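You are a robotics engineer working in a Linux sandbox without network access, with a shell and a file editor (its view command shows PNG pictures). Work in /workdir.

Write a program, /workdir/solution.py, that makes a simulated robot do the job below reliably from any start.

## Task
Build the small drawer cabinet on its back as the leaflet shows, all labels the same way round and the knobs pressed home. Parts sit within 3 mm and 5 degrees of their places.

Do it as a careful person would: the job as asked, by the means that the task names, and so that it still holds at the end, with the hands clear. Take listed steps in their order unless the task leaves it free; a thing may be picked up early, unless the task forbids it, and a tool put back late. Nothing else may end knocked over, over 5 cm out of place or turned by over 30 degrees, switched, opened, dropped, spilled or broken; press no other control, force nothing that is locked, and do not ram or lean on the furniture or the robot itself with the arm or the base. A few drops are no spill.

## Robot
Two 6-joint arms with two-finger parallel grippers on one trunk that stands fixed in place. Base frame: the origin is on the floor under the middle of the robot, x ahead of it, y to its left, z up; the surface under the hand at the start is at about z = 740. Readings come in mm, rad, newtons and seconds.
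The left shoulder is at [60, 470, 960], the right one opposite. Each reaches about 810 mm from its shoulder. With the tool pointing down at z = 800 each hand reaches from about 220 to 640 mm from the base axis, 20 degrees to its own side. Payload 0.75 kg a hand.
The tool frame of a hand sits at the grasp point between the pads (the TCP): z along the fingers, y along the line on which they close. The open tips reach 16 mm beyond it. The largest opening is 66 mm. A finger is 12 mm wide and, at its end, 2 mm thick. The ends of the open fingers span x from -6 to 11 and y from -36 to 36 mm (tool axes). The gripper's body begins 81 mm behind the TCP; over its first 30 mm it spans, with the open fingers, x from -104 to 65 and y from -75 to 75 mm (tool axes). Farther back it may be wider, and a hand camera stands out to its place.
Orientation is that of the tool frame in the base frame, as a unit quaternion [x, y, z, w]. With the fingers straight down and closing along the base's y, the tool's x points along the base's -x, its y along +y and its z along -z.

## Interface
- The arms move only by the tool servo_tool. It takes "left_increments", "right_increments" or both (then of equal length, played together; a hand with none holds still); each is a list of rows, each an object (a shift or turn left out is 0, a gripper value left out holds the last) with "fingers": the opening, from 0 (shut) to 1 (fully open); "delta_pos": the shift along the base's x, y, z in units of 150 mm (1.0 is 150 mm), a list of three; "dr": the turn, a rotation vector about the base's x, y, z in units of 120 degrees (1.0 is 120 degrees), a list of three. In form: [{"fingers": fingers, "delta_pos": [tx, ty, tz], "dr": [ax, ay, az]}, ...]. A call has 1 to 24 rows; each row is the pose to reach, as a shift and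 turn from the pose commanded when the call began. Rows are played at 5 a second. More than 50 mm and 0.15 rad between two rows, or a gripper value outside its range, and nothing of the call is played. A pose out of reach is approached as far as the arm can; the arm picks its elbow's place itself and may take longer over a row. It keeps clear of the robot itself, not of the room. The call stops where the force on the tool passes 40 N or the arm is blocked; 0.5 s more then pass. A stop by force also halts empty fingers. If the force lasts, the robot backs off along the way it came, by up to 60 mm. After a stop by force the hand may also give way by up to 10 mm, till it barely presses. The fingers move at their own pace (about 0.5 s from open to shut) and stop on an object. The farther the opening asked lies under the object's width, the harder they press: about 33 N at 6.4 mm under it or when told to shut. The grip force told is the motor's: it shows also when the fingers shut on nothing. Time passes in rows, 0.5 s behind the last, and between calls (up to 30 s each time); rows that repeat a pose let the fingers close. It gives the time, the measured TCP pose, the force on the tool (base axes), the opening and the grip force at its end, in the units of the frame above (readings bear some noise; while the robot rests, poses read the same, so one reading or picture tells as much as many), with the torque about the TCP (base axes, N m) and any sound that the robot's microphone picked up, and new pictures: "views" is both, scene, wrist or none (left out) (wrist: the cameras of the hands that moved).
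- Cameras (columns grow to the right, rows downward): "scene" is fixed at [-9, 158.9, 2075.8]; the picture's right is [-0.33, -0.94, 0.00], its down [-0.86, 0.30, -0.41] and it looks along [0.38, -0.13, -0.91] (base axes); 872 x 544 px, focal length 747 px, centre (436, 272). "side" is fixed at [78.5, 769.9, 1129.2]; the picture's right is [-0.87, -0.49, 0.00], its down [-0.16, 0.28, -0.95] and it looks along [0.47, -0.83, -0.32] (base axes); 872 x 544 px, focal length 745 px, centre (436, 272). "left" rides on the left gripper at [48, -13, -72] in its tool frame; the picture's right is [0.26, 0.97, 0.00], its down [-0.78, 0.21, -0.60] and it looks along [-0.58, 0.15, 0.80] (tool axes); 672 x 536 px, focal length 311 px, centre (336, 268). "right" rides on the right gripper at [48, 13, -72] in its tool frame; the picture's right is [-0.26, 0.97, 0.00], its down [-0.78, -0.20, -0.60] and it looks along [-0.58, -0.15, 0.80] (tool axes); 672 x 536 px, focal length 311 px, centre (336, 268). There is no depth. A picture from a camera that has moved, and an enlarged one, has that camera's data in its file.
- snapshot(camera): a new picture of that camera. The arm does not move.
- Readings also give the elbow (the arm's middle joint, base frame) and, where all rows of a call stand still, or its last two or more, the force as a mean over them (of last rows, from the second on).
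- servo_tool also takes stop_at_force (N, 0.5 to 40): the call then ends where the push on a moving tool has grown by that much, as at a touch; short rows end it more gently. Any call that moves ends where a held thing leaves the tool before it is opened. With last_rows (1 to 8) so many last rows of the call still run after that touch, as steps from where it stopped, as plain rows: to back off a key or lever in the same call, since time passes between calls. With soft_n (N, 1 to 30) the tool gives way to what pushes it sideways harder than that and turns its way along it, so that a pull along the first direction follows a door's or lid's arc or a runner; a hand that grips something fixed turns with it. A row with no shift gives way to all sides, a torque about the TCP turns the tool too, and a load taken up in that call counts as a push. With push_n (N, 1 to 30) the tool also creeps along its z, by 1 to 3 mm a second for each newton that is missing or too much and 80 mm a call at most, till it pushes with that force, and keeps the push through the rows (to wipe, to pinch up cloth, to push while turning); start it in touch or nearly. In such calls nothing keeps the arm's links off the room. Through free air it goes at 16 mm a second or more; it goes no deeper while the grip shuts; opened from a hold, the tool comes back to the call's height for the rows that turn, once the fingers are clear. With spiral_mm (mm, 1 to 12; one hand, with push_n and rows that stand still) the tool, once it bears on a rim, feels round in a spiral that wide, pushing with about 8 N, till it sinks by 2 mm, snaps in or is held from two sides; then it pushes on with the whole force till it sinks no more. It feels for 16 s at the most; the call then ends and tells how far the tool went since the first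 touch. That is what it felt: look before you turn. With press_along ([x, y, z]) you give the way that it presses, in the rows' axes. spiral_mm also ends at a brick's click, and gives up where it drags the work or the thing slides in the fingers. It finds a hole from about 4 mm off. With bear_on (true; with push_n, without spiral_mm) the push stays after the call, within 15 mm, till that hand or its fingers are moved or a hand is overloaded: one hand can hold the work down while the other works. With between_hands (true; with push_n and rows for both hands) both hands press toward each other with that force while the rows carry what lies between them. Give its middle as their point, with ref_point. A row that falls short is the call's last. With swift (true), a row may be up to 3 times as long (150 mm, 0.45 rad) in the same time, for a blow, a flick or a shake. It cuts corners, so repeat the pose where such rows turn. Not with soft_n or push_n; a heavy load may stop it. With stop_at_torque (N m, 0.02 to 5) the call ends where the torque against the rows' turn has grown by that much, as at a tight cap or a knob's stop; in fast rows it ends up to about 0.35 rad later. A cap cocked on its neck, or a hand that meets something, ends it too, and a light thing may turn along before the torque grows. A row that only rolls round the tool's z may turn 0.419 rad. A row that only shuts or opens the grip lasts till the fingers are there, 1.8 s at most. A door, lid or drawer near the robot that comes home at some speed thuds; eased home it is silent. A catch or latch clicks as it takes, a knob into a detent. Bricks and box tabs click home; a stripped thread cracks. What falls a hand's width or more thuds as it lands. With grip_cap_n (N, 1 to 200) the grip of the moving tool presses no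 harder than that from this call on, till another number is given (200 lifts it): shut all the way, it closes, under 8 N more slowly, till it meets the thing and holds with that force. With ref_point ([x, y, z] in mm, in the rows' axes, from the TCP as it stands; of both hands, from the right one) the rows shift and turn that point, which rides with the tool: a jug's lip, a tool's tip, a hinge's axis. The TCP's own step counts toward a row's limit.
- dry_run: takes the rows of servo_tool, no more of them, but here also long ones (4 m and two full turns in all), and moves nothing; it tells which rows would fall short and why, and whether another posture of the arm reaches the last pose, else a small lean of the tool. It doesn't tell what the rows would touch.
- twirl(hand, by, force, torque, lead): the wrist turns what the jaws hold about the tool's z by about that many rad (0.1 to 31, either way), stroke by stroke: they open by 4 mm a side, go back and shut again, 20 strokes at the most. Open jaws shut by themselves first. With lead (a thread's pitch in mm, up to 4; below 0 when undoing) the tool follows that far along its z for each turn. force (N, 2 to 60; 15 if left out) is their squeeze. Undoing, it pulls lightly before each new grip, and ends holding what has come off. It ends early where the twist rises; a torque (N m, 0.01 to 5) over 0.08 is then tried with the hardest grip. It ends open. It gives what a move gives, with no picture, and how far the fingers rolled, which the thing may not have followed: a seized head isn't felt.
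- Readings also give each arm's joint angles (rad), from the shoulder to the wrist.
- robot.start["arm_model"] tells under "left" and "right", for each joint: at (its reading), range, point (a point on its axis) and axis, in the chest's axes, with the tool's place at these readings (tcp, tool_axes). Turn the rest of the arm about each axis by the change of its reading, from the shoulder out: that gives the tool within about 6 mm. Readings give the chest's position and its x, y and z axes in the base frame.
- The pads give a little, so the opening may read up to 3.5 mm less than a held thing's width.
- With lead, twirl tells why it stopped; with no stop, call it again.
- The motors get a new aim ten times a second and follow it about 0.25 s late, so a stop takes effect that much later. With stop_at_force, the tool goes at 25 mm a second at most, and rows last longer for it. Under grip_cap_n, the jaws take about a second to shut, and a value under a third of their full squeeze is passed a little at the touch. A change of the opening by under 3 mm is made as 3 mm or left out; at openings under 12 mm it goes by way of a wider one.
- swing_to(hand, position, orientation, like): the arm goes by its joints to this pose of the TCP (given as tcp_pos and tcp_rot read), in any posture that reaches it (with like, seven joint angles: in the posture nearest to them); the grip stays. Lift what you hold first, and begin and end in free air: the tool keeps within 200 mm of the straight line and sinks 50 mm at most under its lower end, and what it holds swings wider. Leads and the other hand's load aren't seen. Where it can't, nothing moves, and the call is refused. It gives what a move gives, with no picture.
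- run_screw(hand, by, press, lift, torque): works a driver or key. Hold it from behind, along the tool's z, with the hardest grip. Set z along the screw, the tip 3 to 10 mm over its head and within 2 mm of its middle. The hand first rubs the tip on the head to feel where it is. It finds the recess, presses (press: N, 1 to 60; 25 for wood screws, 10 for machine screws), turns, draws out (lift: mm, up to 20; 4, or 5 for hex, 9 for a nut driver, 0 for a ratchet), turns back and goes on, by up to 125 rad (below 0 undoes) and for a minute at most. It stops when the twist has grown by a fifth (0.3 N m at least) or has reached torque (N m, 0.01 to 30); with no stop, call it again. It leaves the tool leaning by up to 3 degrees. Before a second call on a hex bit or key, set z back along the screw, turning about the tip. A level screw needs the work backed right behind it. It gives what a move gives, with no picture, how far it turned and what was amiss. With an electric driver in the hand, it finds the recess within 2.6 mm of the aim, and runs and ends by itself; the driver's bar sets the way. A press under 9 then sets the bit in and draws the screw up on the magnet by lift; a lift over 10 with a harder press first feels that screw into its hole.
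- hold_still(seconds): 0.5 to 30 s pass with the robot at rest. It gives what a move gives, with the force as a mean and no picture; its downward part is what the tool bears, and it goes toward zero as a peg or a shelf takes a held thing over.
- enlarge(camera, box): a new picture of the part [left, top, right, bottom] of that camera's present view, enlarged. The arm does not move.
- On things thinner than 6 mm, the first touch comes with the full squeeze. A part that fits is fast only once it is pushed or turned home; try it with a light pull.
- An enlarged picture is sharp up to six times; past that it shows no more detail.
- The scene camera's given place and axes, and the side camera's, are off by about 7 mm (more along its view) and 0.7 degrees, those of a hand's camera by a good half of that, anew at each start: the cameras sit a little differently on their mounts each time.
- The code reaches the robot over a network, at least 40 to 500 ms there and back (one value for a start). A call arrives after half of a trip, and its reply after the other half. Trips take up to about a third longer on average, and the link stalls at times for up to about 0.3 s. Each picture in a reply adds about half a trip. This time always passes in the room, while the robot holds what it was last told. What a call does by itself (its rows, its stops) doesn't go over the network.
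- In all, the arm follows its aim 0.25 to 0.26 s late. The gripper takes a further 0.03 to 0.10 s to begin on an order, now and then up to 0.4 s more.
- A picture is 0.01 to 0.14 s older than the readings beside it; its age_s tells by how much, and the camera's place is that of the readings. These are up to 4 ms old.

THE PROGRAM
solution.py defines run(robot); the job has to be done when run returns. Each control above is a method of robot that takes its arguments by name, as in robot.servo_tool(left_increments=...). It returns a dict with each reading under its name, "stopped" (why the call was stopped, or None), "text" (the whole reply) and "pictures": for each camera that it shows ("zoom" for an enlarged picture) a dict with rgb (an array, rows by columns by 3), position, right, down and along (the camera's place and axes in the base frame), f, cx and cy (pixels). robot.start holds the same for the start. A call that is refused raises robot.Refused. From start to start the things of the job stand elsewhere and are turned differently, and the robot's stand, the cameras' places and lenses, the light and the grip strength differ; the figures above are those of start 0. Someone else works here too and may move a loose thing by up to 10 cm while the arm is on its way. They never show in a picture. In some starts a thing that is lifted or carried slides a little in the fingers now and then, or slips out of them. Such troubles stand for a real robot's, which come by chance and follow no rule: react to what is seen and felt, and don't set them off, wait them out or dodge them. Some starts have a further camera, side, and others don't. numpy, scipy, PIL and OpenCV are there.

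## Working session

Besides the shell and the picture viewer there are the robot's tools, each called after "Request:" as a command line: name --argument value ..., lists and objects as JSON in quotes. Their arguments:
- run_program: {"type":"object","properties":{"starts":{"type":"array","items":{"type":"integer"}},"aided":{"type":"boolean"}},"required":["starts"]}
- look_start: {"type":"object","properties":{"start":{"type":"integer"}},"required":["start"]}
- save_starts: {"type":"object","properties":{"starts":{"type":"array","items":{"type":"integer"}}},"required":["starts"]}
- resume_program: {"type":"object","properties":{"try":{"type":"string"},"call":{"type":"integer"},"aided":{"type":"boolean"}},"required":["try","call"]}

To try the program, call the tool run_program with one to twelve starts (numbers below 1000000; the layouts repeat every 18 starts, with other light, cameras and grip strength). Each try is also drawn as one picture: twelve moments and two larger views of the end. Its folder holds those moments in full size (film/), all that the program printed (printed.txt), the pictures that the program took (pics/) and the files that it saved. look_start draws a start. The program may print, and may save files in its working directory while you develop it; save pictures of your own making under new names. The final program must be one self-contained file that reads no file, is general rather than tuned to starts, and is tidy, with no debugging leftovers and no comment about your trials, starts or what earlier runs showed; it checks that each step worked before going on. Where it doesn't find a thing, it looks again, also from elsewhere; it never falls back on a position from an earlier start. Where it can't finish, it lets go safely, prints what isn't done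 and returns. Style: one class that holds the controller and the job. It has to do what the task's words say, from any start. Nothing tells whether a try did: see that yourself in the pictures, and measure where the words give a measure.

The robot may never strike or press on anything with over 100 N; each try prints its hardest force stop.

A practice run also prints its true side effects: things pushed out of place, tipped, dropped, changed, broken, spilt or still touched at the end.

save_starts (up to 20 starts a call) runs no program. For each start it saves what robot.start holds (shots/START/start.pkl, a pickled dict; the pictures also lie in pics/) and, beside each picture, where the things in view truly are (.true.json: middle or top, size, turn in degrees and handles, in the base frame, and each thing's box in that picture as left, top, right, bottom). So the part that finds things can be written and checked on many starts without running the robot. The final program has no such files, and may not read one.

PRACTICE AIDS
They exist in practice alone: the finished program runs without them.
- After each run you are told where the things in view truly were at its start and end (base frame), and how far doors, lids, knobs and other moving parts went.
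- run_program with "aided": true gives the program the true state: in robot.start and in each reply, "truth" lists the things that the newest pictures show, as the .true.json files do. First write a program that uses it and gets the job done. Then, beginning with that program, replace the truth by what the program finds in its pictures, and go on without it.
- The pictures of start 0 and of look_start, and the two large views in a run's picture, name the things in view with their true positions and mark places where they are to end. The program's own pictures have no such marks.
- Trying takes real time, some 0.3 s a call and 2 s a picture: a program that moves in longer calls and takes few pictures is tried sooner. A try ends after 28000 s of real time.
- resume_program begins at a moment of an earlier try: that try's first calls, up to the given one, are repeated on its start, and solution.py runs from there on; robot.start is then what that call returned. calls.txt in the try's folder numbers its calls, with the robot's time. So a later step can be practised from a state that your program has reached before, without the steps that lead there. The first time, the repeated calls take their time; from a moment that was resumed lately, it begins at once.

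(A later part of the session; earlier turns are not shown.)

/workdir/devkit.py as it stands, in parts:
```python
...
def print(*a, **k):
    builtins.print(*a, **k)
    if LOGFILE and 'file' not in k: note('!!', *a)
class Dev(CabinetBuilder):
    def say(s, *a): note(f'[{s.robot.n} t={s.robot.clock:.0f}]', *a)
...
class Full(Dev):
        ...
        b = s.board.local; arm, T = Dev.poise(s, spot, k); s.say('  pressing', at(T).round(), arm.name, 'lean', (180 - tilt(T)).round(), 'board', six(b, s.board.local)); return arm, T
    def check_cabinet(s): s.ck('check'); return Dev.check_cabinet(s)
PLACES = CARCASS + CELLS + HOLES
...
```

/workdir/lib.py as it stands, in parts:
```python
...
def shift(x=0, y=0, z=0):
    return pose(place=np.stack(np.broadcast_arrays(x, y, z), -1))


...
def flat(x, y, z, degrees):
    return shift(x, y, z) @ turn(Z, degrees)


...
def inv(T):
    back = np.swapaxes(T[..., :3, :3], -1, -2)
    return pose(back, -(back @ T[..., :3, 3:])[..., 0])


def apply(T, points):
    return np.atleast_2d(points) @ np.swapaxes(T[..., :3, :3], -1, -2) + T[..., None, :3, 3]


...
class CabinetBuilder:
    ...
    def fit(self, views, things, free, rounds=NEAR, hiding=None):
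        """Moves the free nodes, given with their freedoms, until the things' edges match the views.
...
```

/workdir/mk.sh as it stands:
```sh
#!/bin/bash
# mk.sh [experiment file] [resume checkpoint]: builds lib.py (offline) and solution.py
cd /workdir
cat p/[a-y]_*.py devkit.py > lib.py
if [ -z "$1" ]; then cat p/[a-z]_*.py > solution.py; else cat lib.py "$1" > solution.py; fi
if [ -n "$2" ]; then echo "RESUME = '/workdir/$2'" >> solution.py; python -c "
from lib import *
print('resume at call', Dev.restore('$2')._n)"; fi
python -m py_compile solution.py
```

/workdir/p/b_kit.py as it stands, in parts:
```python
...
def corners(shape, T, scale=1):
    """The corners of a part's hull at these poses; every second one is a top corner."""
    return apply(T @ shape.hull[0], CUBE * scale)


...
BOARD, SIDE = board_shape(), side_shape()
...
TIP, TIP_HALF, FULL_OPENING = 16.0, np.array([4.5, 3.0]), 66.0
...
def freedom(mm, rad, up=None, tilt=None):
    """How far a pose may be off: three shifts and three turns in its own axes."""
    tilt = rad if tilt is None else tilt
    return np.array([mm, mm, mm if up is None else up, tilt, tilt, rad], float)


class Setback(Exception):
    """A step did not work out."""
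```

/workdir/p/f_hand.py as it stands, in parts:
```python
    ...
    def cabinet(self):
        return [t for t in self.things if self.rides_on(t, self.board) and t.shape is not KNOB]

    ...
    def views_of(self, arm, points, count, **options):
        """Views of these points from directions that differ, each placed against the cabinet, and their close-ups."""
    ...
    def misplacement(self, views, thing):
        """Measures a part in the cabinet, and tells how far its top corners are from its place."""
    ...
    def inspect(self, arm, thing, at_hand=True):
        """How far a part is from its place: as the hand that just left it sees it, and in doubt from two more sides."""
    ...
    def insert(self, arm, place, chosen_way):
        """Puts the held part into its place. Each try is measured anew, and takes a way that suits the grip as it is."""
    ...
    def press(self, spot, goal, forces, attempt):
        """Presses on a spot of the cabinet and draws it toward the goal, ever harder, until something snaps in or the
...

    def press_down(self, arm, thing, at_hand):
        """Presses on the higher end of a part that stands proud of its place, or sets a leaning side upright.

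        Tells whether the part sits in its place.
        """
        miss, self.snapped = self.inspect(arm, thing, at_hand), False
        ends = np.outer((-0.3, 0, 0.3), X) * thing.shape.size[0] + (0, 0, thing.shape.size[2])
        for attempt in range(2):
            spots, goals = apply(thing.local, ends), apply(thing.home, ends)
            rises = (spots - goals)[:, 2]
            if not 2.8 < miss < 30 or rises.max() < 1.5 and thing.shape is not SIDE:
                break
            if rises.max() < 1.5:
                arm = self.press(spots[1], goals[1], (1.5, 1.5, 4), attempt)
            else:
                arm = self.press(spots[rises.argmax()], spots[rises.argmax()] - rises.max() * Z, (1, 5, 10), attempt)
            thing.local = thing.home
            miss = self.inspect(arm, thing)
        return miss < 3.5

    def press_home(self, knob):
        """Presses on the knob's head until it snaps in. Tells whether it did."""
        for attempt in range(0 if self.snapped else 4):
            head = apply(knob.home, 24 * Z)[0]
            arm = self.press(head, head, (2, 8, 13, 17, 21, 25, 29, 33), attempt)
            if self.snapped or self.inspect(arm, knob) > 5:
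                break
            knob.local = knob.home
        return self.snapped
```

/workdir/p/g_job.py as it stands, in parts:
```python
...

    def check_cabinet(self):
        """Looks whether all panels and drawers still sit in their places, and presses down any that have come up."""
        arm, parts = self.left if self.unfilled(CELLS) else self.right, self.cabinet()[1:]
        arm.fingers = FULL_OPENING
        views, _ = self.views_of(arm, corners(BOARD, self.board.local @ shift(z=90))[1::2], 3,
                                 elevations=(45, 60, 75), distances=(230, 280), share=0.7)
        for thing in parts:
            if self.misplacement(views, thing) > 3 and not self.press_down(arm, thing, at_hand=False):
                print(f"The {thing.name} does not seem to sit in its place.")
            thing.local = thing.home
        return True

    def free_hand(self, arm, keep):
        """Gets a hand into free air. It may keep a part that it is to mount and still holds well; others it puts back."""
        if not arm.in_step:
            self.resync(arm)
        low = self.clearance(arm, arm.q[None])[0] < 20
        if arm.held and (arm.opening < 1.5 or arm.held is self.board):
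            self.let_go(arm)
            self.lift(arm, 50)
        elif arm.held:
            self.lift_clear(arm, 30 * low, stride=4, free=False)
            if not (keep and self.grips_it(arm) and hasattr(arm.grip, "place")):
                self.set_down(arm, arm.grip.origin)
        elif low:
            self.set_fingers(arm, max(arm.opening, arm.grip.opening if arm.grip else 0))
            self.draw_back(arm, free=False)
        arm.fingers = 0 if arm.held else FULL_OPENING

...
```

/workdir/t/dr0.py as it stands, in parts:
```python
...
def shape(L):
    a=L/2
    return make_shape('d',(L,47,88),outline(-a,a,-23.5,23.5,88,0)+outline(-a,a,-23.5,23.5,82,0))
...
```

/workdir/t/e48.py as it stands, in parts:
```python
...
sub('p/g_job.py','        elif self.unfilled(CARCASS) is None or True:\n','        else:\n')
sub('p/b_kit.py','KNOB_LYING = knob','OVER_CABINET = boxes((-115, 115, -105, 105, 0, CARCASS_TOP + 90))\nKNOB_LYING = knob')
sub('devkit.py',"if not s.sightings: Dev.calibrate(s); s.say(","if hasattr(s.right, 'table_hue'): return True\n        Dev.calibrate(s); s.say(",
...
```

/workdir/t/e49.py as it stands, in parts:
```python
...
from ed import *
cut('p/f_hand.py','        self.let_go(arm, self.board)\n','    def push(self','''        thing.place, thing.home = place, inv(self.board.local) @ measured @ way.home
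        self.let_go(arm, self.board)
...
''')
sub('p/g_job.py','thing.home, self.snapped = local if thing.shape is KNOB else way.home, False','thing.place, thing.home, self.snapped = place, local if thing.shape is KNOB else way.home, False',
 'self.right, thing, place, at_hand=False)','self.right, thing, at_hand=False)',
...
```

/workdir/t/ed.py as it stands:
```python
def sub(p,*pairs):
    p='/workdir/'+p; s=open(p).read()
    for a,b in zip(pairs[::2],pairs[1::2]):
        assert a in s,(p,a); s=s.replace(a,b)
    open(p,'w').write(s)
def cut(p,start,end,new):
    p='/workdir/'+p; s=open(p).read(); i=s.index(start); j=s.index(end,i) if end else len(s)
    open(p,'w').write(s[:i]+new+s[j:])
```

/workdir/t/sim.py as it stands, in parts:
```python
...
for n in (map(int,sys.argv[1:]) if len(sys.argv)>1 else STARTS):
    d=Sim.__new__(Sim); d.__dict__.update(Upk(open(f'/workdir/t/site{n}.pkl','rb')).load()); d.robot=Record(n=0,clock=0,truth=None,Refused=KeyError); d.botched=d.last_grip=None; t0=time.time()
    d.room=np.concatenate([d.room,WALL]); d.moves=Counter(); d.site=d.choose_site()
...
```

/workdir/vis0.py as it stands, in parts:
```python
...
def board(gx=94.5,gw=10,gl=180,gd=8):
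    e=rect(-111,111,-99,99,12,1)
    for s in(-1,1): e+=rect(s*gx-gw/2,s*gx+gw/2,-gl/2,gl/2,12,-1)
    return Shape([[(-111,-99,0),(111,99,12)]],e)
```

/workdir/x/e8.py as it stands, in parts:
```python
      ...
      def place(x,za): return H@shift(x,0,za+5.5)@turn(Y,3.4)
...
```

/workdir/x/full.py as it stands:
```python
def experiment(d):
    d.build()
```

```bash
cd /workdir && cat > /tmp/e3.py <<'EOF'
import sys; sys.path.insert(0,'/workdir/t')
from ed import *
cut('p/f_hand.py','    def press_down(self','    def press_home','''    def press_down(self, arm, thing, at_hand):
        """Presses on the higher end of a part that stands proud of its place. Tells whether it sits there."""
        miss, self.snapped = self.inspect(arm, thing, at_hand), False
        ends = np.outer((-0.3, 0, 0.3), X) * thing.shape.size[0] + (0, 0, thing.shape.size[2])
        for attempt in range(2):
            rises = (apply(thing.local, ends) - apply(thing.home, ends))[:, 2]
            if not 2.8 < miss < 30 or rises.max() < 1.5:
                break
            spot = apply(thing.local, ends[rises.argmax()])[0]
            arm = self.press(spot, spot - rises.max() * Z, (1, 5, 10), attempt)
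            thing.local = thing.home
            miss = self.inspect(arm, thing)
        return miss < 3.5

''')
cut('p/g_job.py','    def check_cabinet(self','    def free_hand','''    def check_cabinet(self):
        """Looks whether all panels and drawers sit in their places. It sets a side upright that leans outward in its
        groove, and presses down what has come up. Tells whether it is through."""
        arm, parts = self.right, self.cabinet()[1:]
        arm.fingers, sides = FULL_OPENING, [t for t in parts if t.shape is SIDE]
        views, _ = self.views_of(arm, corners(BOARD, self.board.local @ shift(z=90))[1::2], 3,
                                 elevations=(45, 60, 75), distances=(230, 280), share=0.7)
        self.fit(views, self.cabinet(), [(view, freedom(3, 0.008)) for view in views] + [(side, LEAN) for side in sides])
        spot, goal = max((apply(np.array([side.local, side.home]), SIDE.size * Z)[:, 0] for side in sides),
                         key=lambda tops: abs(tops[0, 0]))
        for side in sides:
            side.local = side.home
        if abs(spot[0]) - abs(goal[0]) > 2.5 and self.moves["side"] < 3:
            self.moves["side"] += 1
            self.press(spot, goal, (1.5, 1.5, 4), self.moves["side"])
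            return False
        for thing in parts:
            if self.misplacement(views, thing) > 3 and not self.press_down(arm, thing, at_hand=False):
                print(f"The {thing.name} does not seem to sit in its place.")
            thing.local = thing.home
        return True

''')
sub('p/b_kit.py','''class Setback(''','''LEAN = np.array([0.01, 0.01, 0.01, 0.03, 1e-4, 1e-4])  # a side's freedom in its groove


class Setback(''')
sub('devkit.py',"    def check_cabinet(s):","    def press(s, spot, goal, *a): s.say('  press from', spot.round(1), 'to', goal.round(1)); return Dev.press(s, spot, goal, *a)\n    def check_cabinet(s):")
EOF
python /tmp/e3.py; cat > x/e24.py <<'EOF'
def tr(d, label):
    d.robot.snapshot(camera='scene'); T = d.robot.truth
    b = next(t for t in T if 'board' in t['name']); B = inv(flat(*b['centre'][:2], 752, b['yaw']))
    print(label, 'sides', *[f"{apply(B, np.array(t['centre']))[0][0]:.1f}/{t['tilt']}" for t in T if 'side' in t['name']], 'board', b['centre'][:2], b['yaw'])
def experiment(d):
    tr(d, 'start')
    while not d.check_cabinet(): tr(d, 'again')
    tr(d, 'end')
EOF
./mk.sh x/e24.py runs/051_start28/ck_0268.pkl
```

```text
resume at call 268
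```

Request:
resume_program --try "051_start28" --call 268 --aided true

```text
start 28: the program ran to its end; ended at 704 s after 13 calls; force stops 0; side effects: none; picture: runs/057_start28/film.png
truly, at the start (base frame, mm): grooved back board middle [506.0, -30.0, 746.0], turned -90.0 degrees; housed side panel middle [520.0, 297.0, 796.0], turned 0.0 degrees; housed side panel middle [520.0, 153.0, 796.0], turned 0.0 degrees; slotted panel middle [520.0, 189.0, 792.0], turned 0.0 degrees; short upright middle [520.0, 261.0, 792.0], turned 0.0 degrees; plain panel middle [520.0, 333.0, 792.0], turned 0.0 degrees; plain panel middle [520.0, 225.0, 792.0], turned 0.0 degrees; plain panel middle [520.0, 117.0, 792.0], turned 0.0 degrees; red drawer box middle [595.0, -360.0, 796.0], turned -2.0 degrees; yellow drawer box middle [521.0, -176.0, 771.0], turned 153.0 degrees; green drawer box middle [474.0, -356.0, 796.0], turned -2.0 degrees; blue drawer box middle [599.0, -276.0, 796.0], turned -2.0 degrees; wide drawer box middle [531.0, -443.0, 796.0], turned -2.0 degrees; wooden knob middle [386.0, -252.0, 758.0], turned 88.0 degrees; wooden knob middle [384.0, -302.0, 758.0], turned 88.0 degrees; wooden knob middle [382.0, -352.0, 758.0], turned 88.0 degrees
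truly, at the end (base frame, mm): grooved back board middle [362.0, -16.0, 746.0], turned -109.0 degrees; housed side panel middle [330.0, -109.0, 792.0], turned -19.0 degrees; housed side panel middle [394.0, 74.0, 792.0], turned 161.0 degrees; slotted panel middle [520.0, 189.0, 792.0], turned 0.0 degrees; short upright middle [520.0, 261.0, 792.0], turned 0.0 degrees; plain panel middle [286.0, 10.0, 796.0], turned 71.0 degrees; plain panel middle [520.0, 225.0, 792.0], turned 0.0 degrees; plain panel middle [439.0, -43.0, 796.0], turned -109.0 degrees; red drawer box middle [596.0, -361.0, 796.0], turned -2.0 degrees; yellow drawer box middle [470.0, -278.0, 795.0], turned -23.0 degrees; green drawer box middle [474.0, -356.0, 796.0], turned -2.0 degrees; blue drawer box middle [599.0, -276.0, 796.0], turned -2.0 degrees; wide drawer box middle [531.0, -443.0, 796.0], turned -2.0 degrees; wooden knob middle [386.0, -252.0, 758.0], turned 88.0 degrees; wooden knob middle [384.0, -302.0, 758.0], turned 88.0 degrees; wooden knob middle [382.0, -352.0, 758.0], turned 88.0 degrees
start sides 98.4/3 -95.5/0 board [362.0, -16.0] -109.0
Traceback (most recent call last):
  File "solution.py", line 2377, in poise
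    b = s.board.local; arm, T = Dev.poise(s, spot, k); s.say('  pressing', at(T).round(), arm.name, 'lean', (180 - tilt(T)).round(), 'board', six(b, s.board.local)); return arm, T
                                ~~~~~~~~~^^^^^^^^^^^^
  File "solution.py", line 1758, in poise
    self.find_cabinet(self.shoot(arm))
    ~~~~~~~~~~~~~~~~~^^^^^^^^^^^^^^^^^
  File "solution.py", line 1584, in find_cabinet
    raise Setback("the cabinet is not where it was")
<run_path>.Setback: the cabinet is not where it was
done 4 of 17; calls 281 cpu 2
```

```bash
cd /workdir && cat $(ls -d runs/*_start28 | tail -1)/log.txt
```

```text
!! start sides 98.4/3 -95.5/0 board [362.0, -16.0] -109.0
[269 t=690] CK check
[278 t=696]   press from [100.8   0.   99.9] to [ 95.5  -0.  100. ]
[281 t=704] FAILED
!! done 4 of 17; calls 281 cpu 2
```

```bash
cd /workdir && cat > /tmp/e3.py <<'EOF'
import sys; sys.path.insert(0,'/workdir/t')
from ed import *
cut('p/g_job.py','        spot, goal = max((apply','        for thing in parts:','''        for side in sides:
            spot, goal = apply(np.array([side.local, side.home]), SIDE.size * Z)[:, 0]
            if abs(spot[0]) - abs(goal[0]) > 2.5 and self.moves[side.name] < 3:
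                self.moves[side.name] += 1
                self.press(spot, goal, (1.5, 1.5, 4), self.moves[side.name])
                side.local = side.home
                return False
''')
EOF
python /tmp/e3.py; ./mk.sh x/e24.py runs/051_start28/ck_0268.pkl
```

```text
resume at call 268
```

Request:
resume_program --try "051_start28" --call 268 --aided true

```text
start 28: the program ran to its end; ended at 736 s after 33 calls; force stops 0; side effects: none; picture: runs/058_start28/film.png
truly, at the start (base frame, mm): grooved back board middle [506.0, -30.0, 746.0], turned -90.0 degrees; housed side panel middle [520.0, 297.0, 796.0], turned 0.0 degrees; housed side panel middle [520.0, 153.0, 796.0], turned 0.0 degrees; slotted panel middle [520.0, 189.0, 792.0], turned 0.0 degrees; short upright middle [520.0, 261.0, 792.0], turned 0.0 degrees; plain panel middle [520.0, 333.0, 792.0], turned 0.0 degrees; plain panel middle [520.0, 225.0, 792.0], turned 0.0 degrees; plain panel middle [520.0, 117.0, 792.0], turned 0.0 degrees; red drawer box middle [595.0, -360.0, 796.0], turned -2.0 degrees; yellow drawer box middle [521.0, -176.0, 771.0], turned 153.0 degrees; green drawer box middle [474.0, -356.0, 796.0], turned -2.0 degrees; blue drawer box middle [599.0, -276.0, 796.0], turned -2.0 degrees; wide drawer box middle [531.0, -443.0, 796.0], turned -2.0 degrees; wooden knob middle [386.0, -252.0, 758.0], turned 88.0 degrees; wooden knob middle [384.0, -302.0, 758.0], turned 88.0 degrees; wooden knob middle [382.0, -352.0, 758.0], turned 88.0 degrees
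truly, at the end (base frame, mm): grooved back board middle [362.0, -16.0, 746.0], turned -109.0 degrees; housed side panel middle [331.0, -106.0, 792.0], turned -19.0 degrees; housed side panel middle [394.0, 74.0, 792.0], turned 161.0 degrees; slotted panel middle [520.0, 189.0, 792.0], turned 0.0 degrees; short upright middle [520.0, 261.0, 792.0], turned 0.0 degrees; plain panel middle [286.0, 11.0, 796.0], turned 71.0 degrees; plain panel middle [520.0, 225.0, 792.0], turned 0.0 degrees; plain panel middle [439.0, -42.0, 796.0], turned -109.0 degrees; red drawer box middle [596.0, -361.0, 796.0], turned -2.0 degrees; yellow drawer box middle [470.0, -278.0, 795.0], turned -23.0 degrees; green drawer box middle [474.0, -356.0, 796.0], turned -2.0 degrees; blue drawer box middle [599.0, -276.0, 796.0], turned -2.0 degrees; wide drawer box middle [531.0, -443.0, 796.0], turned -2.0 degrees; wooden knob middle [386.0, -252.0, 758.0], turned 88.0 degrees; wooden knob middle [384.0, -302.0, 758.0], turned 88.0 degrees; wooden knob middle [382.0, -352.0, 758.0], turned 88.0 degrees
start sides 98.4/3 -95.5/0 board [362.0, -16.0] -109.0
again sides 95.2/0 -95.5/0 board [362.0, -16.0] -109.0
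end sides 95.2/0 -95.5/0 board [362.0, -16.0] -109.0
done 4 of 17; calls 301 cpu 4
```

```bash
cd /workdir && cat $(ls -d runs/*_start28 | tail -1)/log.txt
```

```text
!! start sides 98.4/3 -95.5/0 board [362.0, -16.0] -109.0
[269 t=690] CK check
[278 t=696]   press from [100.9   0.   99.9] to [ 95.5  -0.  100. ]
[284 t=710]   pressing [ 333. -117.  856.] right lean 0.0 board [ 0.7  0.6 -0.5  0.   0.1  0.2]
!! again sides 95.2/0 -95.5/0 board [362.0, -16.0] -109.0
[290 t=719] CK check
[300 t=734]   misplaced 0.4 0.89 547 [-0.5  0.1  0.1  0.1  0.  -0. ]
[300 t=734]   misplaced 0.2 0.85 940 [ 0.1 -0.3  0.1 -0.1 -0.   0. ]
[300 t=734]   misplaced 0.1 0.97 798 [ 0.   0.1  0.   0.1  0.  -0. ]
[300 t=734]   misplaced 0.5 0.96 512 [ 0.5  0.2 -0.   0.1  0.   0. ]
!! end sides 95.2/0 -95.5/0 board [362.0, -16.0] -109.0
!! done 4 of 17; calls 301 cpu 4
```

```bash
cd /workdir && ./mk.sh x/full.py && (timeout 500 python t/sim.py 2 15 > t/simA.txt 2>&1 & timeout 500 python t/sim.py 8 14 > t/simB.txt 2>&1; wait; cat t/simA.txt t/simB.txt | uniq | cut -c1-700)
```

```text
2 [328. -18.] -110 19s board*:r1.7/8 side:l1.6/15 side:l2.0/0 plain:l1.8/30 plain:l2.2/0 plain:l1.7/5 slotte:l2.1/10 uprigh:l1.7/10 yellow:r1.9/0 blue d:r1.9/0 green:r1.5/1 red dr:r1.5/10 wide d*:r4.9/1 ->(433,-315) wide d:r1.9/0 knob:r2.1/0 Pr0 knob:r1.8/15 Pr0 knob:r1.8/15 Pr0 knob:r1.8/15 Pl0 knob*:r3.5/0 ->(426,-308) knob:r1.1/46 Pr0 41s
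15 [352.  22.] -100 15s board*:r1.9/0 side:l1.7/10 side:l2.0/0 plain:l2.0/20 plain:l2.2/0 plain:l1.7/0 slotte:l2.1/5 uprigh:l1.7/10 wide d:r1.8/5 blue d:r1.8/0 yellow:r1.8/5 green:r1.5/15 red dr*:r4.8/0 ->(433,-300) red dr:r1.4/20 knob:r2.0/0 Pr0 knob:r1.8/15 Pl0 knob:r2.0/0 Pr0 knob:r1.4/30 Pl0 knob*:r3.2/0 ->(420,-307) knob:r1.1/46 Pr0 41s
MB 188
8 [356.  22.] -100 16s yellow*:r4.2/19 ->(377,-210) board*:r1.2/25 side:l1.7/15 side:l2.0/0 plain:l2.0/20 plain:l2.2/0 plain:l1.7/0 slotte:l2.1/5 uprigh:l1.7/10 wide d:r1.8/5 blue d:r1.8/0 yellow:r1.8/5 green:r1.5/15 red dr*:r4.8/0 ->(437,-315) red dr:r1.4/20 knob:r2.0/0 Pr0 knob:r1.8/15 Pl0 knob:r1.8/15 Pr0 knob*:r3.1/0 ->(422,-291) knob:r1.1/46 Pl0 knob*:r2.2/30 ->(412,-279) knob:r1.2/46 Pr0 48s
14 [324. -10.] -110 21s board*:r1.6/0 side:l1.8/15 side:l2.0/0 plain:l1.9/25 plain:l2.2/0 plain:l1.7/5 slotte:l2.1/10 uprigh:l1.7/10 yellow:r1.9/0 blue d:r1.9/1 green:r1.3/1 wide d*:r4.9/1 ->(429,-300) wide d:r1.9/0 red dr*:r3.8/20 ->(429,-301) red dr*:r4.5/20 ->(429,-270) red dr:r1.7/10 knob:r2.1/0 Pr0 knob:r1.9/15 Pl0 knob:r2.0/0 Pr0 knob:r1.8/15 Pl0 knob:r1.8/15 Pr0 52s
MB 202
```

Request:
run_program --starts '[21,24,50,33,35,44]' --aided true

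```text
start 21: the program ran to its end; ended at 1437 s after 573 calls; force stops 0; side effects: none; picture: runs/059_start21/film.png
truly, at the start (base frame, mm): grooved back board middle [396.0, 12.0, 746.0], turned -86.0 degrees; housed side panel middle [429.0, 348.0, 796.0], turned 3.0 degrees; housed side panel middle [437.0, 205.0, 796.0], turned 3.0 degrees; slotted panel middle [435.0, 241.0, 792.0], turned 3.0 degrees; short upright middle [431.0, 312.0, 792.0], turned 3.0 degrees; plain panel middle [427.0, 384.0, 792.0], turned 3.0 degrees; plain panel middle [433.0, 276.0, 792.0], turned 3.0 degrees; plain panel middle [439.0, 169.0, 792.0], turned 3.0 degrees; red drawer box middle [496.0, -295.0, 796.0], turned 0.0 degrees; yellow drawer box middle [356.0, -193.0, 796.0], turned -100.0 degrees; green drawer box middle [374.0, -295.0, 796.0], turned 0.0 degrees; blue drawer box middle [513.0, -227.0, 796.0], turned 179.0 degrees; wide drawer box middle [439.0, -411.0, 796.0], turned 137.0 degrees; wooden knob middle [282.0, -195.0, 758.0], turned 90.0 degrees; wooden knob middle [282.0, -245.0, 758.0], turned 90.0 degrees; wooden knob middle [282.0, -295.0, 758.0], turned 90.0 degrees
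truly, at the end (base frame, mm): grooved back board middle [320.0, 14.0, 746.0], turned -99.0 degrees; housed side panel middle [305.0, -81.0, 792.0], turned -9.0 degrees; housed side panel middle [335.0, 109.0, 792.0], turned 171.0 degrees; slotted panel middle [346.0, 9.0, 796.0], turned 81.0 degrees; short upright middle [346.0, 9.0, 796.0], turned 170.0 degrees; plain panel middle [240.0, 27.0, 796.0], turned -99.0 degrees; plain panel middle [293.0, 18.0, 796.0], turned 81.0 degrees; plain panel middle [400.0, 1.0, 796.0], turned 81.0 degrees; red drawer box middle [381.0, 51.0, 796.0], turned -100.0 degrees; yellow drawer box middle [366.0, -42.0, 796.0], turned -99.0 degrees; green drawer box middle [327.0, 61.0, 796.0], turned -99.0 degrees; blue drawer box middle [312.0, -33.0, 796.0], turned -99.0 degrees; wide drawer box middle [266.0, 23.0, 796.0], turned -99.0 degrees; wooden knob middle [282.0, -195.0, 758.0], turned 90.0 degrees; wooden knob middle [282.0, -245.0, 758.0], turned 90.0 degrees; wooden knob middle [282.0, -295.0, 758.0], turned 90.0 degrees
Setback: the red drawer does not sit in its place.
Setback: no red drawer can be taken up.
Setback: no red drawer can be taken up.
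Setback: no red drawer can be taken up.
Setback: no red drawer can be taken up.
Setback: no red drawer can be taken up.
Stopped: too many setbacks in a row.
Not mounted: red drawer, knob, knob, knob, knob, knob
done 11 of 17; calls 573 cpu 139

start 24: the program ran to its end; ended at 2100 s after 873 calls; force stops 0; side effects: none; picture: runs/059_start24/film.png
truly, at the start (base frame, mm): grooved back board middle [456.0, 1.0, 746.0], turned -3.0 degrees; housed side panel middle [488.0, 346.0, 796.0], turned 2.0 degrees; housed side panel middle [494.0, 202.0, 796.0], turned 2.0 degrees; slotted panel middle [492.0, 238.0, 792.0], turned 2.0 degrees; short upright middle [489.0, 310.0, 792.0], turned 2.0 degrees; plain panel middle [487.0, 382.0, 792.0], turned 2.0 degrees; plain panel middle [491.0, 274.0, 792.0], turned 2.0 degrees; plain panel middle [495.0, 166.0, 792.0], turned 2.0 degrees; red drawer box middle [636.0, -191.0, 784.0], turned -90.0 degrees; yellow drawer box middle [426.0, -181.0, 796.0], turned 34.0 degrees; green drawer box middle [443.0, -310.0, 796.0], turned -166.0 degrees; blue drawer box middle [546.0, -210.0, 796.0], turned 0.0 degrees; wide drawer box middle [579.0, -396.0, 796.0], turned -176.0 degrees; wooden knob middle [332.0, -195.0, 758.0], turned 90.0 degrees; wooden knob middle [332.0, -245.0, 758.0], turned 90.0 degrees; wooden knob middle [332.0, -295.0, 758.0], turned 90.0 degrees
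truly, at the end (base frame, mm): grooved back board middle [363.0, 18.0, 746.0], turned 78.0 degrees; housed side panel middle [344.0, -76.0, 792.0], turned -12.0 degrees; housed side panel middle [382.0, 111.0, 792.0], turned 169.0 degrees; slotted panel middle [389.0, 12.0, 796.0], turned -102.0 degrees; short upright middle [389.0, 12.0, 796.0], turned -12.0 degrees; plain panel middle [283.0, 34.0, 796.0], turned -102.0 degrees; plain panel middle [337.0, 23.0, 796.0], turned 79.0 degrees; plain panel middle [442.0, 1.0, 796.0], turned -102.0 degrees; red drawer box middle [426.0, 53.0, 796.0], turned -101.0 degrees; yellow drawer box middle [406.0, -40.0, 796.0], turned -102.0 degrees; green drawer box middle [373.0, 64.0, 796.0], turned -102.0 degrees; blue drawer box middle [353.0, -29.0, 796.0], turned -101.0 degrees; wide drawer box middle [310.0, 29.0, 796.0], turned -102.0 degrees; wooden knob middle [373.0, 64.0, 846.0], turned 173.0 degrees; wooden knob middle [310.0, 29.0, 846.0], turned -160.0 degrees; wooden knob middle [353.0, -29.0, 846.0], turned -112.0 degrees
done 17 of 17; calls 873 cpu 122

start 50: the program ran to its end; ended at 1794 s after 758 calls; force stops 0; side effects: none; picture: runs/059_start50/film.png
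truly, at the start (base frame, mm): grooved back board middle [521.0, -64.0, 746.0], turned 84.0 degrees; housed side panel middle [499.0, 298.0, 796.0], turned -1.0 degrees; housed side panel middle [497.0, 154.0, 796.0], turned -1.0 degrees; slotted panel middle [498.0, 190.0, 792.0], turned -1.0 degrees; short upright middle [499.0, 262.0, 792.0], turned -1.0 degrees; plain panel middle [500.0, 334.0, 792.0], turned -1.0 degrees; plain panel middle [498.0, 226.0, 792.0], turned -1.0 degrees; plain panel middle [497.0, 118.0, 792.0], turned -1.0 degrees; red drawer box middle [691.0, -333.0, 763.0], turned 134.0 degrees; yellow drawer box middle [427.0, -266.0, 796.0], turned -178.0 degrees; green drawer box middle [430.0, -351.0, 796.0], turned 2.0 degrees; blue drawer box middle [560.0, -273.0, 796.0], turned 108.0 degrees; wide drawer box middle [473.0, -437.0, 796.0], turned 15.0 degrees; wooden knob middle [334.0, -254.0, 758.0], turned 92.0 degrees; wooden knob middle [336.0, -304.0, 758.0], turned 92.0 degrees; wooden knob middle [338.0, -354.0, 758.0], turned 92.0 degrees
truly, at the end (base frame, mm): grooved back board middle [327.0, -15.0, 746.0], turned 68.0 degrees; housed side panel middle [363.0, 74.0, 792.0], turned 158.0 degrees; housed side panel middle [290.0, -104.0, 792.0], turned -22.0 degrees; slotted panel middle [352.0, -25.0, 796.0], turned -112.0 degrees; short upright middle [352.0, -25.0, 796.0], turned 158.0 degrees; plain panel middle [252.0, 16.0, 796.0], turned 68.0 degrees; plain panel middle [302.0, -4.0, 796.0], turned 68.0 degrees; plain panel middle [402.0, -46.0, 796.0], turned -112.0 degrees; red drawer box middle [395.0, 8.0, 796.0], turned -112.0 degrees; yellow drawer box middle [359.0, -78.0, 796.0], turned -112.0 degrees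; green drawer box middle [344.0, 29.0, 796.0], turned -112.0 degrees; blue drawer box middle [309.0, -59.0, 796.0], turned -112.0 degrees; wide drawer box middle [277.0, 5.0, 796.0], turned -112.0 degrees; wooden knob middle [277.0, 5.0, 846.0], turned 175.0 degrees; wooden knob middle [344.0, 29.0, 846.0], turned -97.0 degrees; wooden knob middle [309.0, -59.0, 846.0], turned 153.0 degrees
Setback: the red drawer is not where it was.
done 17 of 17; calls 758 cpu 144

start 33: the program ran to its end; ended at 2080 s after 886 calls; force stops 0; side effects: none; picture: runs/059_start33/film.png
truly, at the start (base frame, mm): grooved back board middle [490.0, 3.0, 746.0], turned -5.0 degrees; housed side panel middle [466.0, 346.0, 796.0], turned 1.0 degrees; housed side panel middle [470.0, 203.0, 796.0], turned 1.0 degrees; slotted panel middle [469.0, 239.0, 792.0], turned 1.0 degrees; short upright middle [467.0, 311.0, 792.0], turned 1.0 degrees; plain panel middle [465.0, 382.0, 792.0], turned 1.0 degrees; plain panel middle [468.0, 275.0, 792.0], turned 1.0 degrees; plain panel middle [471.0, 167.0, 792.0], turned 1.0 degrees; red drawer box middle [546.0, -295.0, 796.0], turned 0.0 degrees; yellow drawer box middle [436.0, -195.0, 796.0], turned 68.0 degrees; green drawer box middle [424.0, -295.0, 796.0], turned 0.0 degrees; blue drawer box middle [546.0, -210.0, 796.0], turned 0.0 degrees; wide drawer box middle [503.0, -409.0, 796.0], turned 161.0 degrees; wooden knob middle [332.0, -195.0, 758.0], turned 90.0 degrees; wooden knob middle [301.0, -303.0, 753.0], turned 175.0 degrees; wooden knob middle [332.0, -295.0, 758.0], turned 90.0 degrees
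truly, at the end (base frame, mm): grooved back board middle [361.0, 13.0, 746.0], turned 78.0 degrees; housed side panel middle [342.0, -81.0, 792.0], turned -12.0 degrees; housed side panel middle [380.0, 107.0, 792.0], turned 168.0 degrees; slotted panel middle [387.0, 8.0, 796.0], turned 78.0 degrees; short upright middle [387.0, 7.0, 796.0], turned -12.0 degrees; plain panel middle [282.0, 29.0, 796.0], turned -102.0 degrees; plain panel middle [334.0, 18.0, 796.0], turned -102.0 degrees; plain panel middle [441.0, -3.0, 796.0], turned -102.0 degrees; red drawer box middle [423.0, 48.0, 796.0], turned -101.0 degrees; yellow drawer box middle [405.0, -44.0, 796.0], turned -102.0 degrees; green drawer box middle [370.0, 59.0, 796.0], turned -101.0 degrees; blue drawer box middle [352.0, -33.0, 796.0], turned -102.0 degrees; wide drawer box middle [308.0, 24.0, 796.0], turned -102.0 degrees; wooden knob middle [308.0, 24.0, 846.0], turned -161.0 degrees; wooden knob middle [300.0, -302.0, 753.0], turned 159.0 degrees; wooden knob middle [370.0, 59.0, 846.0], turned -126.0 degrees
Setback: no knob can be taken up.
Setback: no knob can be taken up.
Setback: no knob can be taken up.
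Setback: no knob can be taken up.
Setback: no knob can be taken up.
Setback: no knob can be taken up.
Stopped: too many setbacks in a row.
Not mounted: knob
done 16 of 17; calls 886 cpu 194

start 35: the program ran to its end; ended at 1955 s after 792 calls; force stops 0; side effects: none; picture: runs/059_start35/film.png
truly, at the start (base frame, mm): grooved back board middle [447.0, -16.0, 746.0], turned -89.0 degrees; housed side panel middle [458.0, 347.0, 796.0], turned 9.0 degrees; housed side panel middle [480.0, 204.0, 796.0], turned 9.0 degrees; slotted panel middle [475.0, 240.0, 792.0], turned 9.0 degrees; short upright middle [463.0, 311.0, 792.0], turned 9.0 degrees; plain panel middle [452.0, 382.0, 792.0], turned 9.0 degrees; plain panel middle [469.0, 275.0, 792.0], turned 9.0 degrees; plain panel middle [486.0, 169.0, 792.0], turned 9.0 degrees; red drawer box middle [656.0, -313.0, 790.0], turned -172.0 degrees; yellow drawer box middle [437.0, -210.0, 796.0], turned 175.0 degrees; green drawer box middle [430.0, -295.0, 796.0], turned -5.0 degrees; blue drawer box middle [559.0, -220.0, 796.0], turned -5.0 degrees; wide drawer box middle [484.0, -384.0, 796.0], turned -5.0 degrees; wooden knob middle [347.0, -188.0, 758.0], turned 85.0 degrees; wooden knob middle [343.0, -237.0, 758.0], turned 85.0 degrees; wooden knob middle [339.0, -287.0, 758.0], turned 85.0 degrees
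truly, at the end (base frame, mm): grooved back board middle [348.0, 2.0, 746.0], turned -99.0 degrees; housed side panel middle [334.0, -93.0, 792.0], turned -9.0 degrees; housed side panel middle [363.0, 96.0, 792.0], turned 171.0 degrees; slotted panel middle [375.0, -3.0, 796.0], turned 81.0 degrees; short upright middle [375.0, -3.0, 796.0], turned -9.0 degrees; plain panel middle [268.0, 14.0, 796.0], turned -99.0 degrees; plain panel middle [322.0, 6.0, 796.0], turned -99.0 degrees; plain panel middle [429.0, -11.0, 796.0], turned -99.0 degrees; red drawer box middle [409.0, 40.0, 796.0], turned -99.0 degrees; yellow drawer box middle [394.0, -53.0, 796.0], turned -99.0 degrees; green drawer box middle [356.0, 48.0, 796.0], turned -99.0 degrees; blue drawer box middle [341.0, -45.0, 796.0], turned -99.0 degrees; wide drawer box middle [295.0, 10.0, 796.0], turned -99.0 degrees; wooden knob middle [356.0, 48.0, 846.0], turned 58.0 degrees; wooden knob middle [295.0, 10.0, 846.0], turned -103.0 degrees; wooden knob middle [341.0, -45.0, 846.0], turned -136.0 degrees
Setback: the plain panel does not sit in its place.
done 17 of 17; calls 792 cpu 111

start 44: the program ran to its end; ended at 1976 s after 866 calls; force stops 0; side effects: none; picture: runs/059_start44/film.png
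truly, at the start (base frame, mm): grooved back board middle [453.0, 4.0, 746.0], turned -94.0 degrees; housed side panel middle [470.0, 347.0, 796.0], turned 0.0 degrees; housed side panel middle [470.0, 203.0, 796.0], turned 0.0 degrees; slotted panel middle [470.0, 239.0, 792.0], turned 0.0 degrees; short upright middle [470.0, 311.0, 792.0], turned 0.0 degrees; plain panel middle [470.0, 383.0, 792.0], turned 0.0 degrees; plain panel middle [470.0, 275.0, 792.0], turned 0.0 degrees; plain panel middle [470.0, 167.0, 792.0], turned 0.0 degrees; red drawer box middle [546.0, -295.0, 796.0], turned 0.0 degrees; yellow drawer box middle [384.0, -122.0, 775.0], turned -140.0 degrees; green drawer box middle [424.0, -295.0, 796.0], turned 0.0 degrees; blue drawer box middle [546.0, -210.0, 796.0], turned 0.0 degrees; wide drawer box middle [466.0, -408.0, 796.0], turned -144.0 degrees; wooden knob middle [611.0, -134.0, 748.0], turned 9.0 degrees; wooden knob middle [295.0, -173.0, 749.0], turned 167.0 degrees; wooden knob middle [332.0, -295.0, 758.0], turned 90.0 degrees
truly, at the end (base frame, mm): grooved back board middle [359.0, 17.0, 746.0], turned -99.0 degrees; housed side panel middle [343.0, -77.0, 792.0], turned -9.0 degrees; housed side panel middle [375.0, 111.0, 792.0], turned 171.0 degrees; slotted panel middle [385.0, 13.0, 796.0], turned -100.0 degrees; short upright middle [385.0, 13.0, 796.0], turned 171.0 degrees; plain panel middle [279.0, 30.0, 796.0], turned -99.0 degrees; plain panel middle [332.0, 21.0, 796.0], turned 80.0 degrees; plain panel middle [439.0, 4.0, 796.0], turned -100.0 degrees; red drawer box middle [421.0, 55.0, 796.0], turned -100.0 degrees; yellow drawer box middle [404.0, -38.0, 796.0], turned -100.0 degrees; green drawer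 box middle [366.0, 64.0, 796.0], turned -99.0 degrees; blue drawer box middle [351.0, -29.0, 796.0], turned -100.0 degrees; wide drawer box middle [306.0, 26.0, 796.0], turned -99.0 degrees; wooden knob middle [420.0, 55.0, 846.0], turned -64.0 degrees; wooden knob middle [404.0, -38.0, 846.0], turned -112.0 degrees; wooden knob middle [306.0, 26.0, 846.0], turned -79.0 degrees
Setback: the left arm was stopped: stopped in row 9 (left hand): the held thing left the tool; the commanded pose is now the measured one.
Setback: the right arm was stopped: stopped in row 7 (right hand): the held thing left the tool; the commanded pose is now the measured one.
done 17 of 17; calls 866 cpu 142
```

```bash
cd /workdir && cp -r p /tmp/p_059 && grep -c "latch_in False" runs/059*/log.txt; grep -c "lead_in False" runs/059*/log.txt; tail -n +75 runs/059_start21/log.txt | cut -c1-220
```

```text
runs/059_start21/log.txt:0
runs/059_start24/log.txt:1
runs/059_start33/log.txt:0
runs/059_start35/log.txt:0
runs/059_start44/log.txt:0
runs/059_start50/log.txt:0
runs/059_start21/log.txt:0
runs/059_start24/log.txt:4
runs/059_start33/log.txt:1
runs/059_start35/log.txt:2
runs/059_start44/log.txt:4
runs/059_start50/log.txt:0
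[382 t=1015]   misplaced 5.2 0.84 135 [-0.  -0.2  4.7  0.1  0.5  0. ]
[388 t=1023]   misplaced 1.4 0.92 538 [-1.5  1.  -0.   0.4  0.2  0.2]
[388 t=1023] CK 9 done
[388 t=1023] take green drawer right merit 1.6 lean 10 [ 373. -297.  751.] for [-47.   0.  12.]
[390 t=1029]   refit drawer True 1.0 [-1.   0.6 -1.1  0.2  0.1  0.1]
[393 t=1035]   taken: open 46.5 moved [-1.2 -0.4 -1.5  0.   0.1 -0. ]
[398 t=1046]   watch: board [-0.6 -0.  -0.4  0.  -0.  -0.1] held [0.6 1.2 0.7 0.7 0.2 0.2] 0.94 200
[407 t=1076]   lead_in True [-0.3 -1.6 15.  -0.3  0.  -0.1]
[411 t=1082]   misplaced 4.0 1.0 137 [ 3.4 -0.3  2.7  0.1 -1.1 -0.1]
[417 t=1091]   misplaced 1.3 0.83 536 [ 1.   0.7  0.6  0.7 -0.2 -0.1]
[417 t=1091] CK 10 done
[417 t=1091] take blue drawer right merit 1.4 lean 0 [ 511. -228.  751.] for [47.  0. 12.]
[419 t=1096]   refit drawer True 0.99 [-0.2  0.4 -0.3  0.2 -0.  -0. ]
[423 t=1104]   taken: open 46.5 moved [ 0.1  0.4 -0.7  0.3 -0.1 -0. ]
[428 t=1117]   watch: board [ 0.6 -1.   0.6 -0.   0.  -0.1] held [-2.7  0.3  0.4  0.1  2.   0.1] 0.91 203
[438 t=1144]   lead_in True [-1.8 -1.  15.7 -0.3  0.4 -0. ]
[442 t=1151]   misplaced 2.7 1.0 149 [ 0.3 -0.3  2.6  0.   0.1 -0.1]
[448 t=1158]   misplaced 1.4 0.88 536 [ 0.9  0.9  0.7  0.8 -0.1 -0.1]
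[448 t=1158] CK 11 done
[448 t=1158] take red drawer right merit 1.5 lean 15 [ 494. -296.  751.] for [-47.  54.  12.]
[450 t=1165]   refit drawer True 1.0 [ 0.2  0.  -1.3 -0.1 -0.1 -0.1]
[453 t=1172]   taken: open 46.2 moved [-0.2  0.5 -2.9  0.2  0.   0.3]
[457 t=1183]   watch: board [ 0.3  0.4 -0.3  0.  -0.   0.2] held [-0.  -0.1  1.5 -0.2  0.2  0.1] 0.92 201
[468 t=1217]   lead_in True [-1.4 -1.2 17.  -0.4  0.3 -0.2]
[472 t=1223]   misplaced 4.2 0.92 108 [ 1.   0.6 -3.3 -0.1 -1.  -0.1]
[472 t=1223]   misplaced inf 0.0 0 [0. 0. 0. 0. 0. 0.]
!! Setback: the red drawer does not sit in its place.
[472 t=1223] CK RECOVER
[492 t=1259] loose: red(379,53,1.0) kno(280,-396,1.0) kno(279,-346,1.0) kno(279,-295,1.0) kno(279,-245,1.0) kno(281,-197,1.0)
[492 t=1259] CK 11 done
!! Setback: no red drawer can be taken up.
[492 t=1259] CK RECOVER
[512 t=1298] loose: red(380,50,1.0) kno(277,-397,1.0) kno(279,-345,1.0) kno(279,-295,1.0) kno(280,-245,1.0) kno(280,-195,1.0)
[512 t=1298] CK 11 done
!! Setback: no red drawer can be taken up.
[512 t=1298] CK RECOVER
[532 t=1340] loose: red(381,49,1.0) kno(279,-396,1.0) kno(279,-345,1.0) kno(279,-294,1.0) kno(281,-247,1.0) kno(281,-196,1.0)
[532 t=1340] CK 11 done
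!! Setback: no red drawer can be taken up.
[532 t=1340] CK RECOVER
[552 t=1380] loose: red(380,49,1.0) kno(277,-397,1.0) kno(279,-346,1.0) kno(279,-295,1.0) kno(279,-244,1.0) kno(280,-195,1.0)
[552 t=1380] CK 11 done
!! Setback: no red drawer can be taken up.
[552 t=1380] CK RECOVER
[572 t=1422] loose: red(379,49,1.0) kno(279,-396,1.0) kno(279,-345,1.0) kno(280,-296,1.0) kno(280,-246,1.0) kno(281,-196,1.0)
[572 t=1422] CK 11 done
!! Setback: no red drawer can be taken up.
!! Stopped: too many setbacks in a row.
!! Not mounted: red drawer, knob, knob, knob, knob, knob
!! done 11 of 17; calls 573 cpu 139
```

```bash
cd /workdir && grep -n "loose\|knob?" runs/059_start33/log.txt | head -30| cut -c1-260; tail -n 32 runs/059_start33/log.txt | cut -c1-220; grep -n -B12 -A8 "does not sit" runs/059_start35/log.txt | cut -c1-200
```

```text
3:[77 t=233]   knob? [ 309. -303.  744.] False
4:[77 t=233] loose: blu(544,-211,1.0) red(544,-296,1.0) gre(422,-296,1.0) yel(434,-196,1.0) wid(501,-410,1.0) kno(329,-397,1.0) kno(330,-346,1.0) kno(329,-296,1.0) kno(329,-196,1.0)
150:[705 t=1761]   knob? [ 308. -307.  744.] False
151:[705 t=1761]   knob? [395.  54. 844.] False
152:[714 t=1779]   knob? [399.  75. 844.] False
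153:[723 t=1794]   knob? [314. -55. 844.] False
154:[723 t=1794] loose:
158:[743 t=1826]   knob? [ 308. -307.  744.] False
159:[743 t=1826]   knob? [394.  54. 844.] False
160:[752 t=1843]   knob? [398.  70. 844.] False
161:[762 t=1859]   knob? [382. -91. 844.] False
162:[762 t=1859] loose:
166:[782 t=1894]   knob? [ 309. -306.  744.] False
167:[782 t=1894]   knob? [394.  54. 844.] False
168:[791 t=1912]   knob? [398.  71. 844.] False
169:[800 t=1926]   knob? [372. -59. 844.] False
170:[800 t=1926] loose:
174:[820 t=1956]   knob? [ 307. -298.  744.] False
175:[829 t=1976]   knob? [396. -94. 844.] False
176:[838 t=1991]   knob? [294. -76. 844.] False
177:[847 t=2007]   knob? [384. -91. 844.] False
178:[847 t=2007] loose:
182:[867 t=2042]   knob? [ 307. -301.  744.] False
183:[876 t=2060]   knob? [402. -96. 844.] False
184:[885 t=2073]   knob? [393.  48. 844.] False
185:[885 t=2073]   knob? [ 304. -100.  744.] False
186:[885 t=2073] loose:
[752 t=1843]   knob? [398.  70. 844.] False
[762 t=1859]   knob? [382. -91. 844.] False
[762 t=1859] loose:
[762 t=1859] CK 16 done
!! Setback: no knob can be taken up.
[762 t=1859] CK RECOVER
[782 t=1894]   knob? [ 309. -306.  744.] False
[782 t=1894]   knob? [394.  54. 844.] False
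[791 t=1912]   knob? [398.  71. 844.] False
[800 t=1926]   knob? [372. -59. 844.] False
[800 t=1926] loose:
[800 t=1926] CK 16 done
!! Setback: no knob can be taken up.
[800 t=1926] CK RECOVER
[820 t=1956]   knob? [ 307. -298.  744.] False
[829 t=1976]   knob? [396. -94. 844.] False
[838 t=1991]   knob? [294. -76. 844.] False
[847 t=2007]   knob? [384. -91. 844.] False
[847 t=2007] loose:
[847 t=2007] CK 16 done
!! Setback: no knob can be taken up.
[847 t=2007] CK RECOVER
[867 t=2042]   knob? [ 307. -301.  744.] False
[876 t=2060]   knob? [402. -96. 844.] False
[885 t=2073]   knob? [393.  48. 844.] False
[885 t=2073]   knob? [ 304. -100.  744.] False
[885 t=2073] loose:
[885 t=2073] CK 16 done
!! Setback: no knob can be taken up.
!! Stopped: too many setbacks in a row.
!! Not mounted: knob
!! done 16 of 17; calls 886 cpu 194
21-[122 t=336]   taken: open 8.4 moved [0.8 1.3 0.9 0.4 0.  0. ]
22-[134 t=367]   watch: board [ 1.4  0.  -0.1  0.  -0.   0. ] held [-2.  -0.2 -0.3 -0.4 -0.1  0. ] 0.96 1732
23-[142 t=386]   lead_in True [-1.2 -0.5  0.3  0.1  0.1  0.1]
24-[146 t=392]   misplaced 1.5 0.92 312 [ 0.1 -1.4  0.3 -0.1  0.2 -0. ]
25-[146 t=392] CK 2 done
26-[146 t=392] take plain panel left merit 2.0 lean 20 [485. 167. 747.] for [ 0. 81. 12.]
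27-[149 t=401]   refit plain panel True 0.98 [ 0.1 -0.4 -0.5 -0.  -0.   0. ]
28-[152 t=408]   taken: open 5.1 moved [ 3.1 -0.6 -0.5 -0.3 -0.3  0.1]
29-[166 t=443]   watch: board [ 0.7 -1.2  0.6  0.  -0.  -0.3] held [ 1.4 -0.3  1.8  0.1  0.2 -0. ] 0.94 726
30-[183 t=512]   latch_in True [-0.4 -0.2  0.3  0.1  0.2  0.1]
31-[187 t=518]   misplaced 2.6 1.0 99 [ 0.  -0.5 -2.5  0.  -0.1 -0.1]
32-[187 t=518]   misplaced inf 0.0 0 [0. 0. 0. 0. 0. 0.]
33:!! Setback: the plain panel does not sit in its place.
34-[187 t=518] CK RECOVER
35-[200 t=538]   find_panel 0.87 [430. -10. 752.] 0.0
36-[200 t=538] CK 2 done
37-[200 t=538] take plain panel right merit 2.1 lean 15 [430. -10. 752.] for [ 0. 81. 12.]
38-[202 t=545]   refit plain panel True 0.95 [ 0.1  0.1 -2.6  0.2 -0.  -0.1]
39-[205 t=551]   taken: open 5.1 moved [-0.4  1.4 -2.6  0.4 -0.  -0.4]
40-[218 t=577]   watch: board [-0.2  0.2  0.3  0.  -0.   0. ] held [-0.7  0.   3.1  0.1 -0.1 -0.1] 0.89 703
41-[235 t=647]   latch_in True [-0.7  0.7  0.3  0.1  0.2 -0. ]
```

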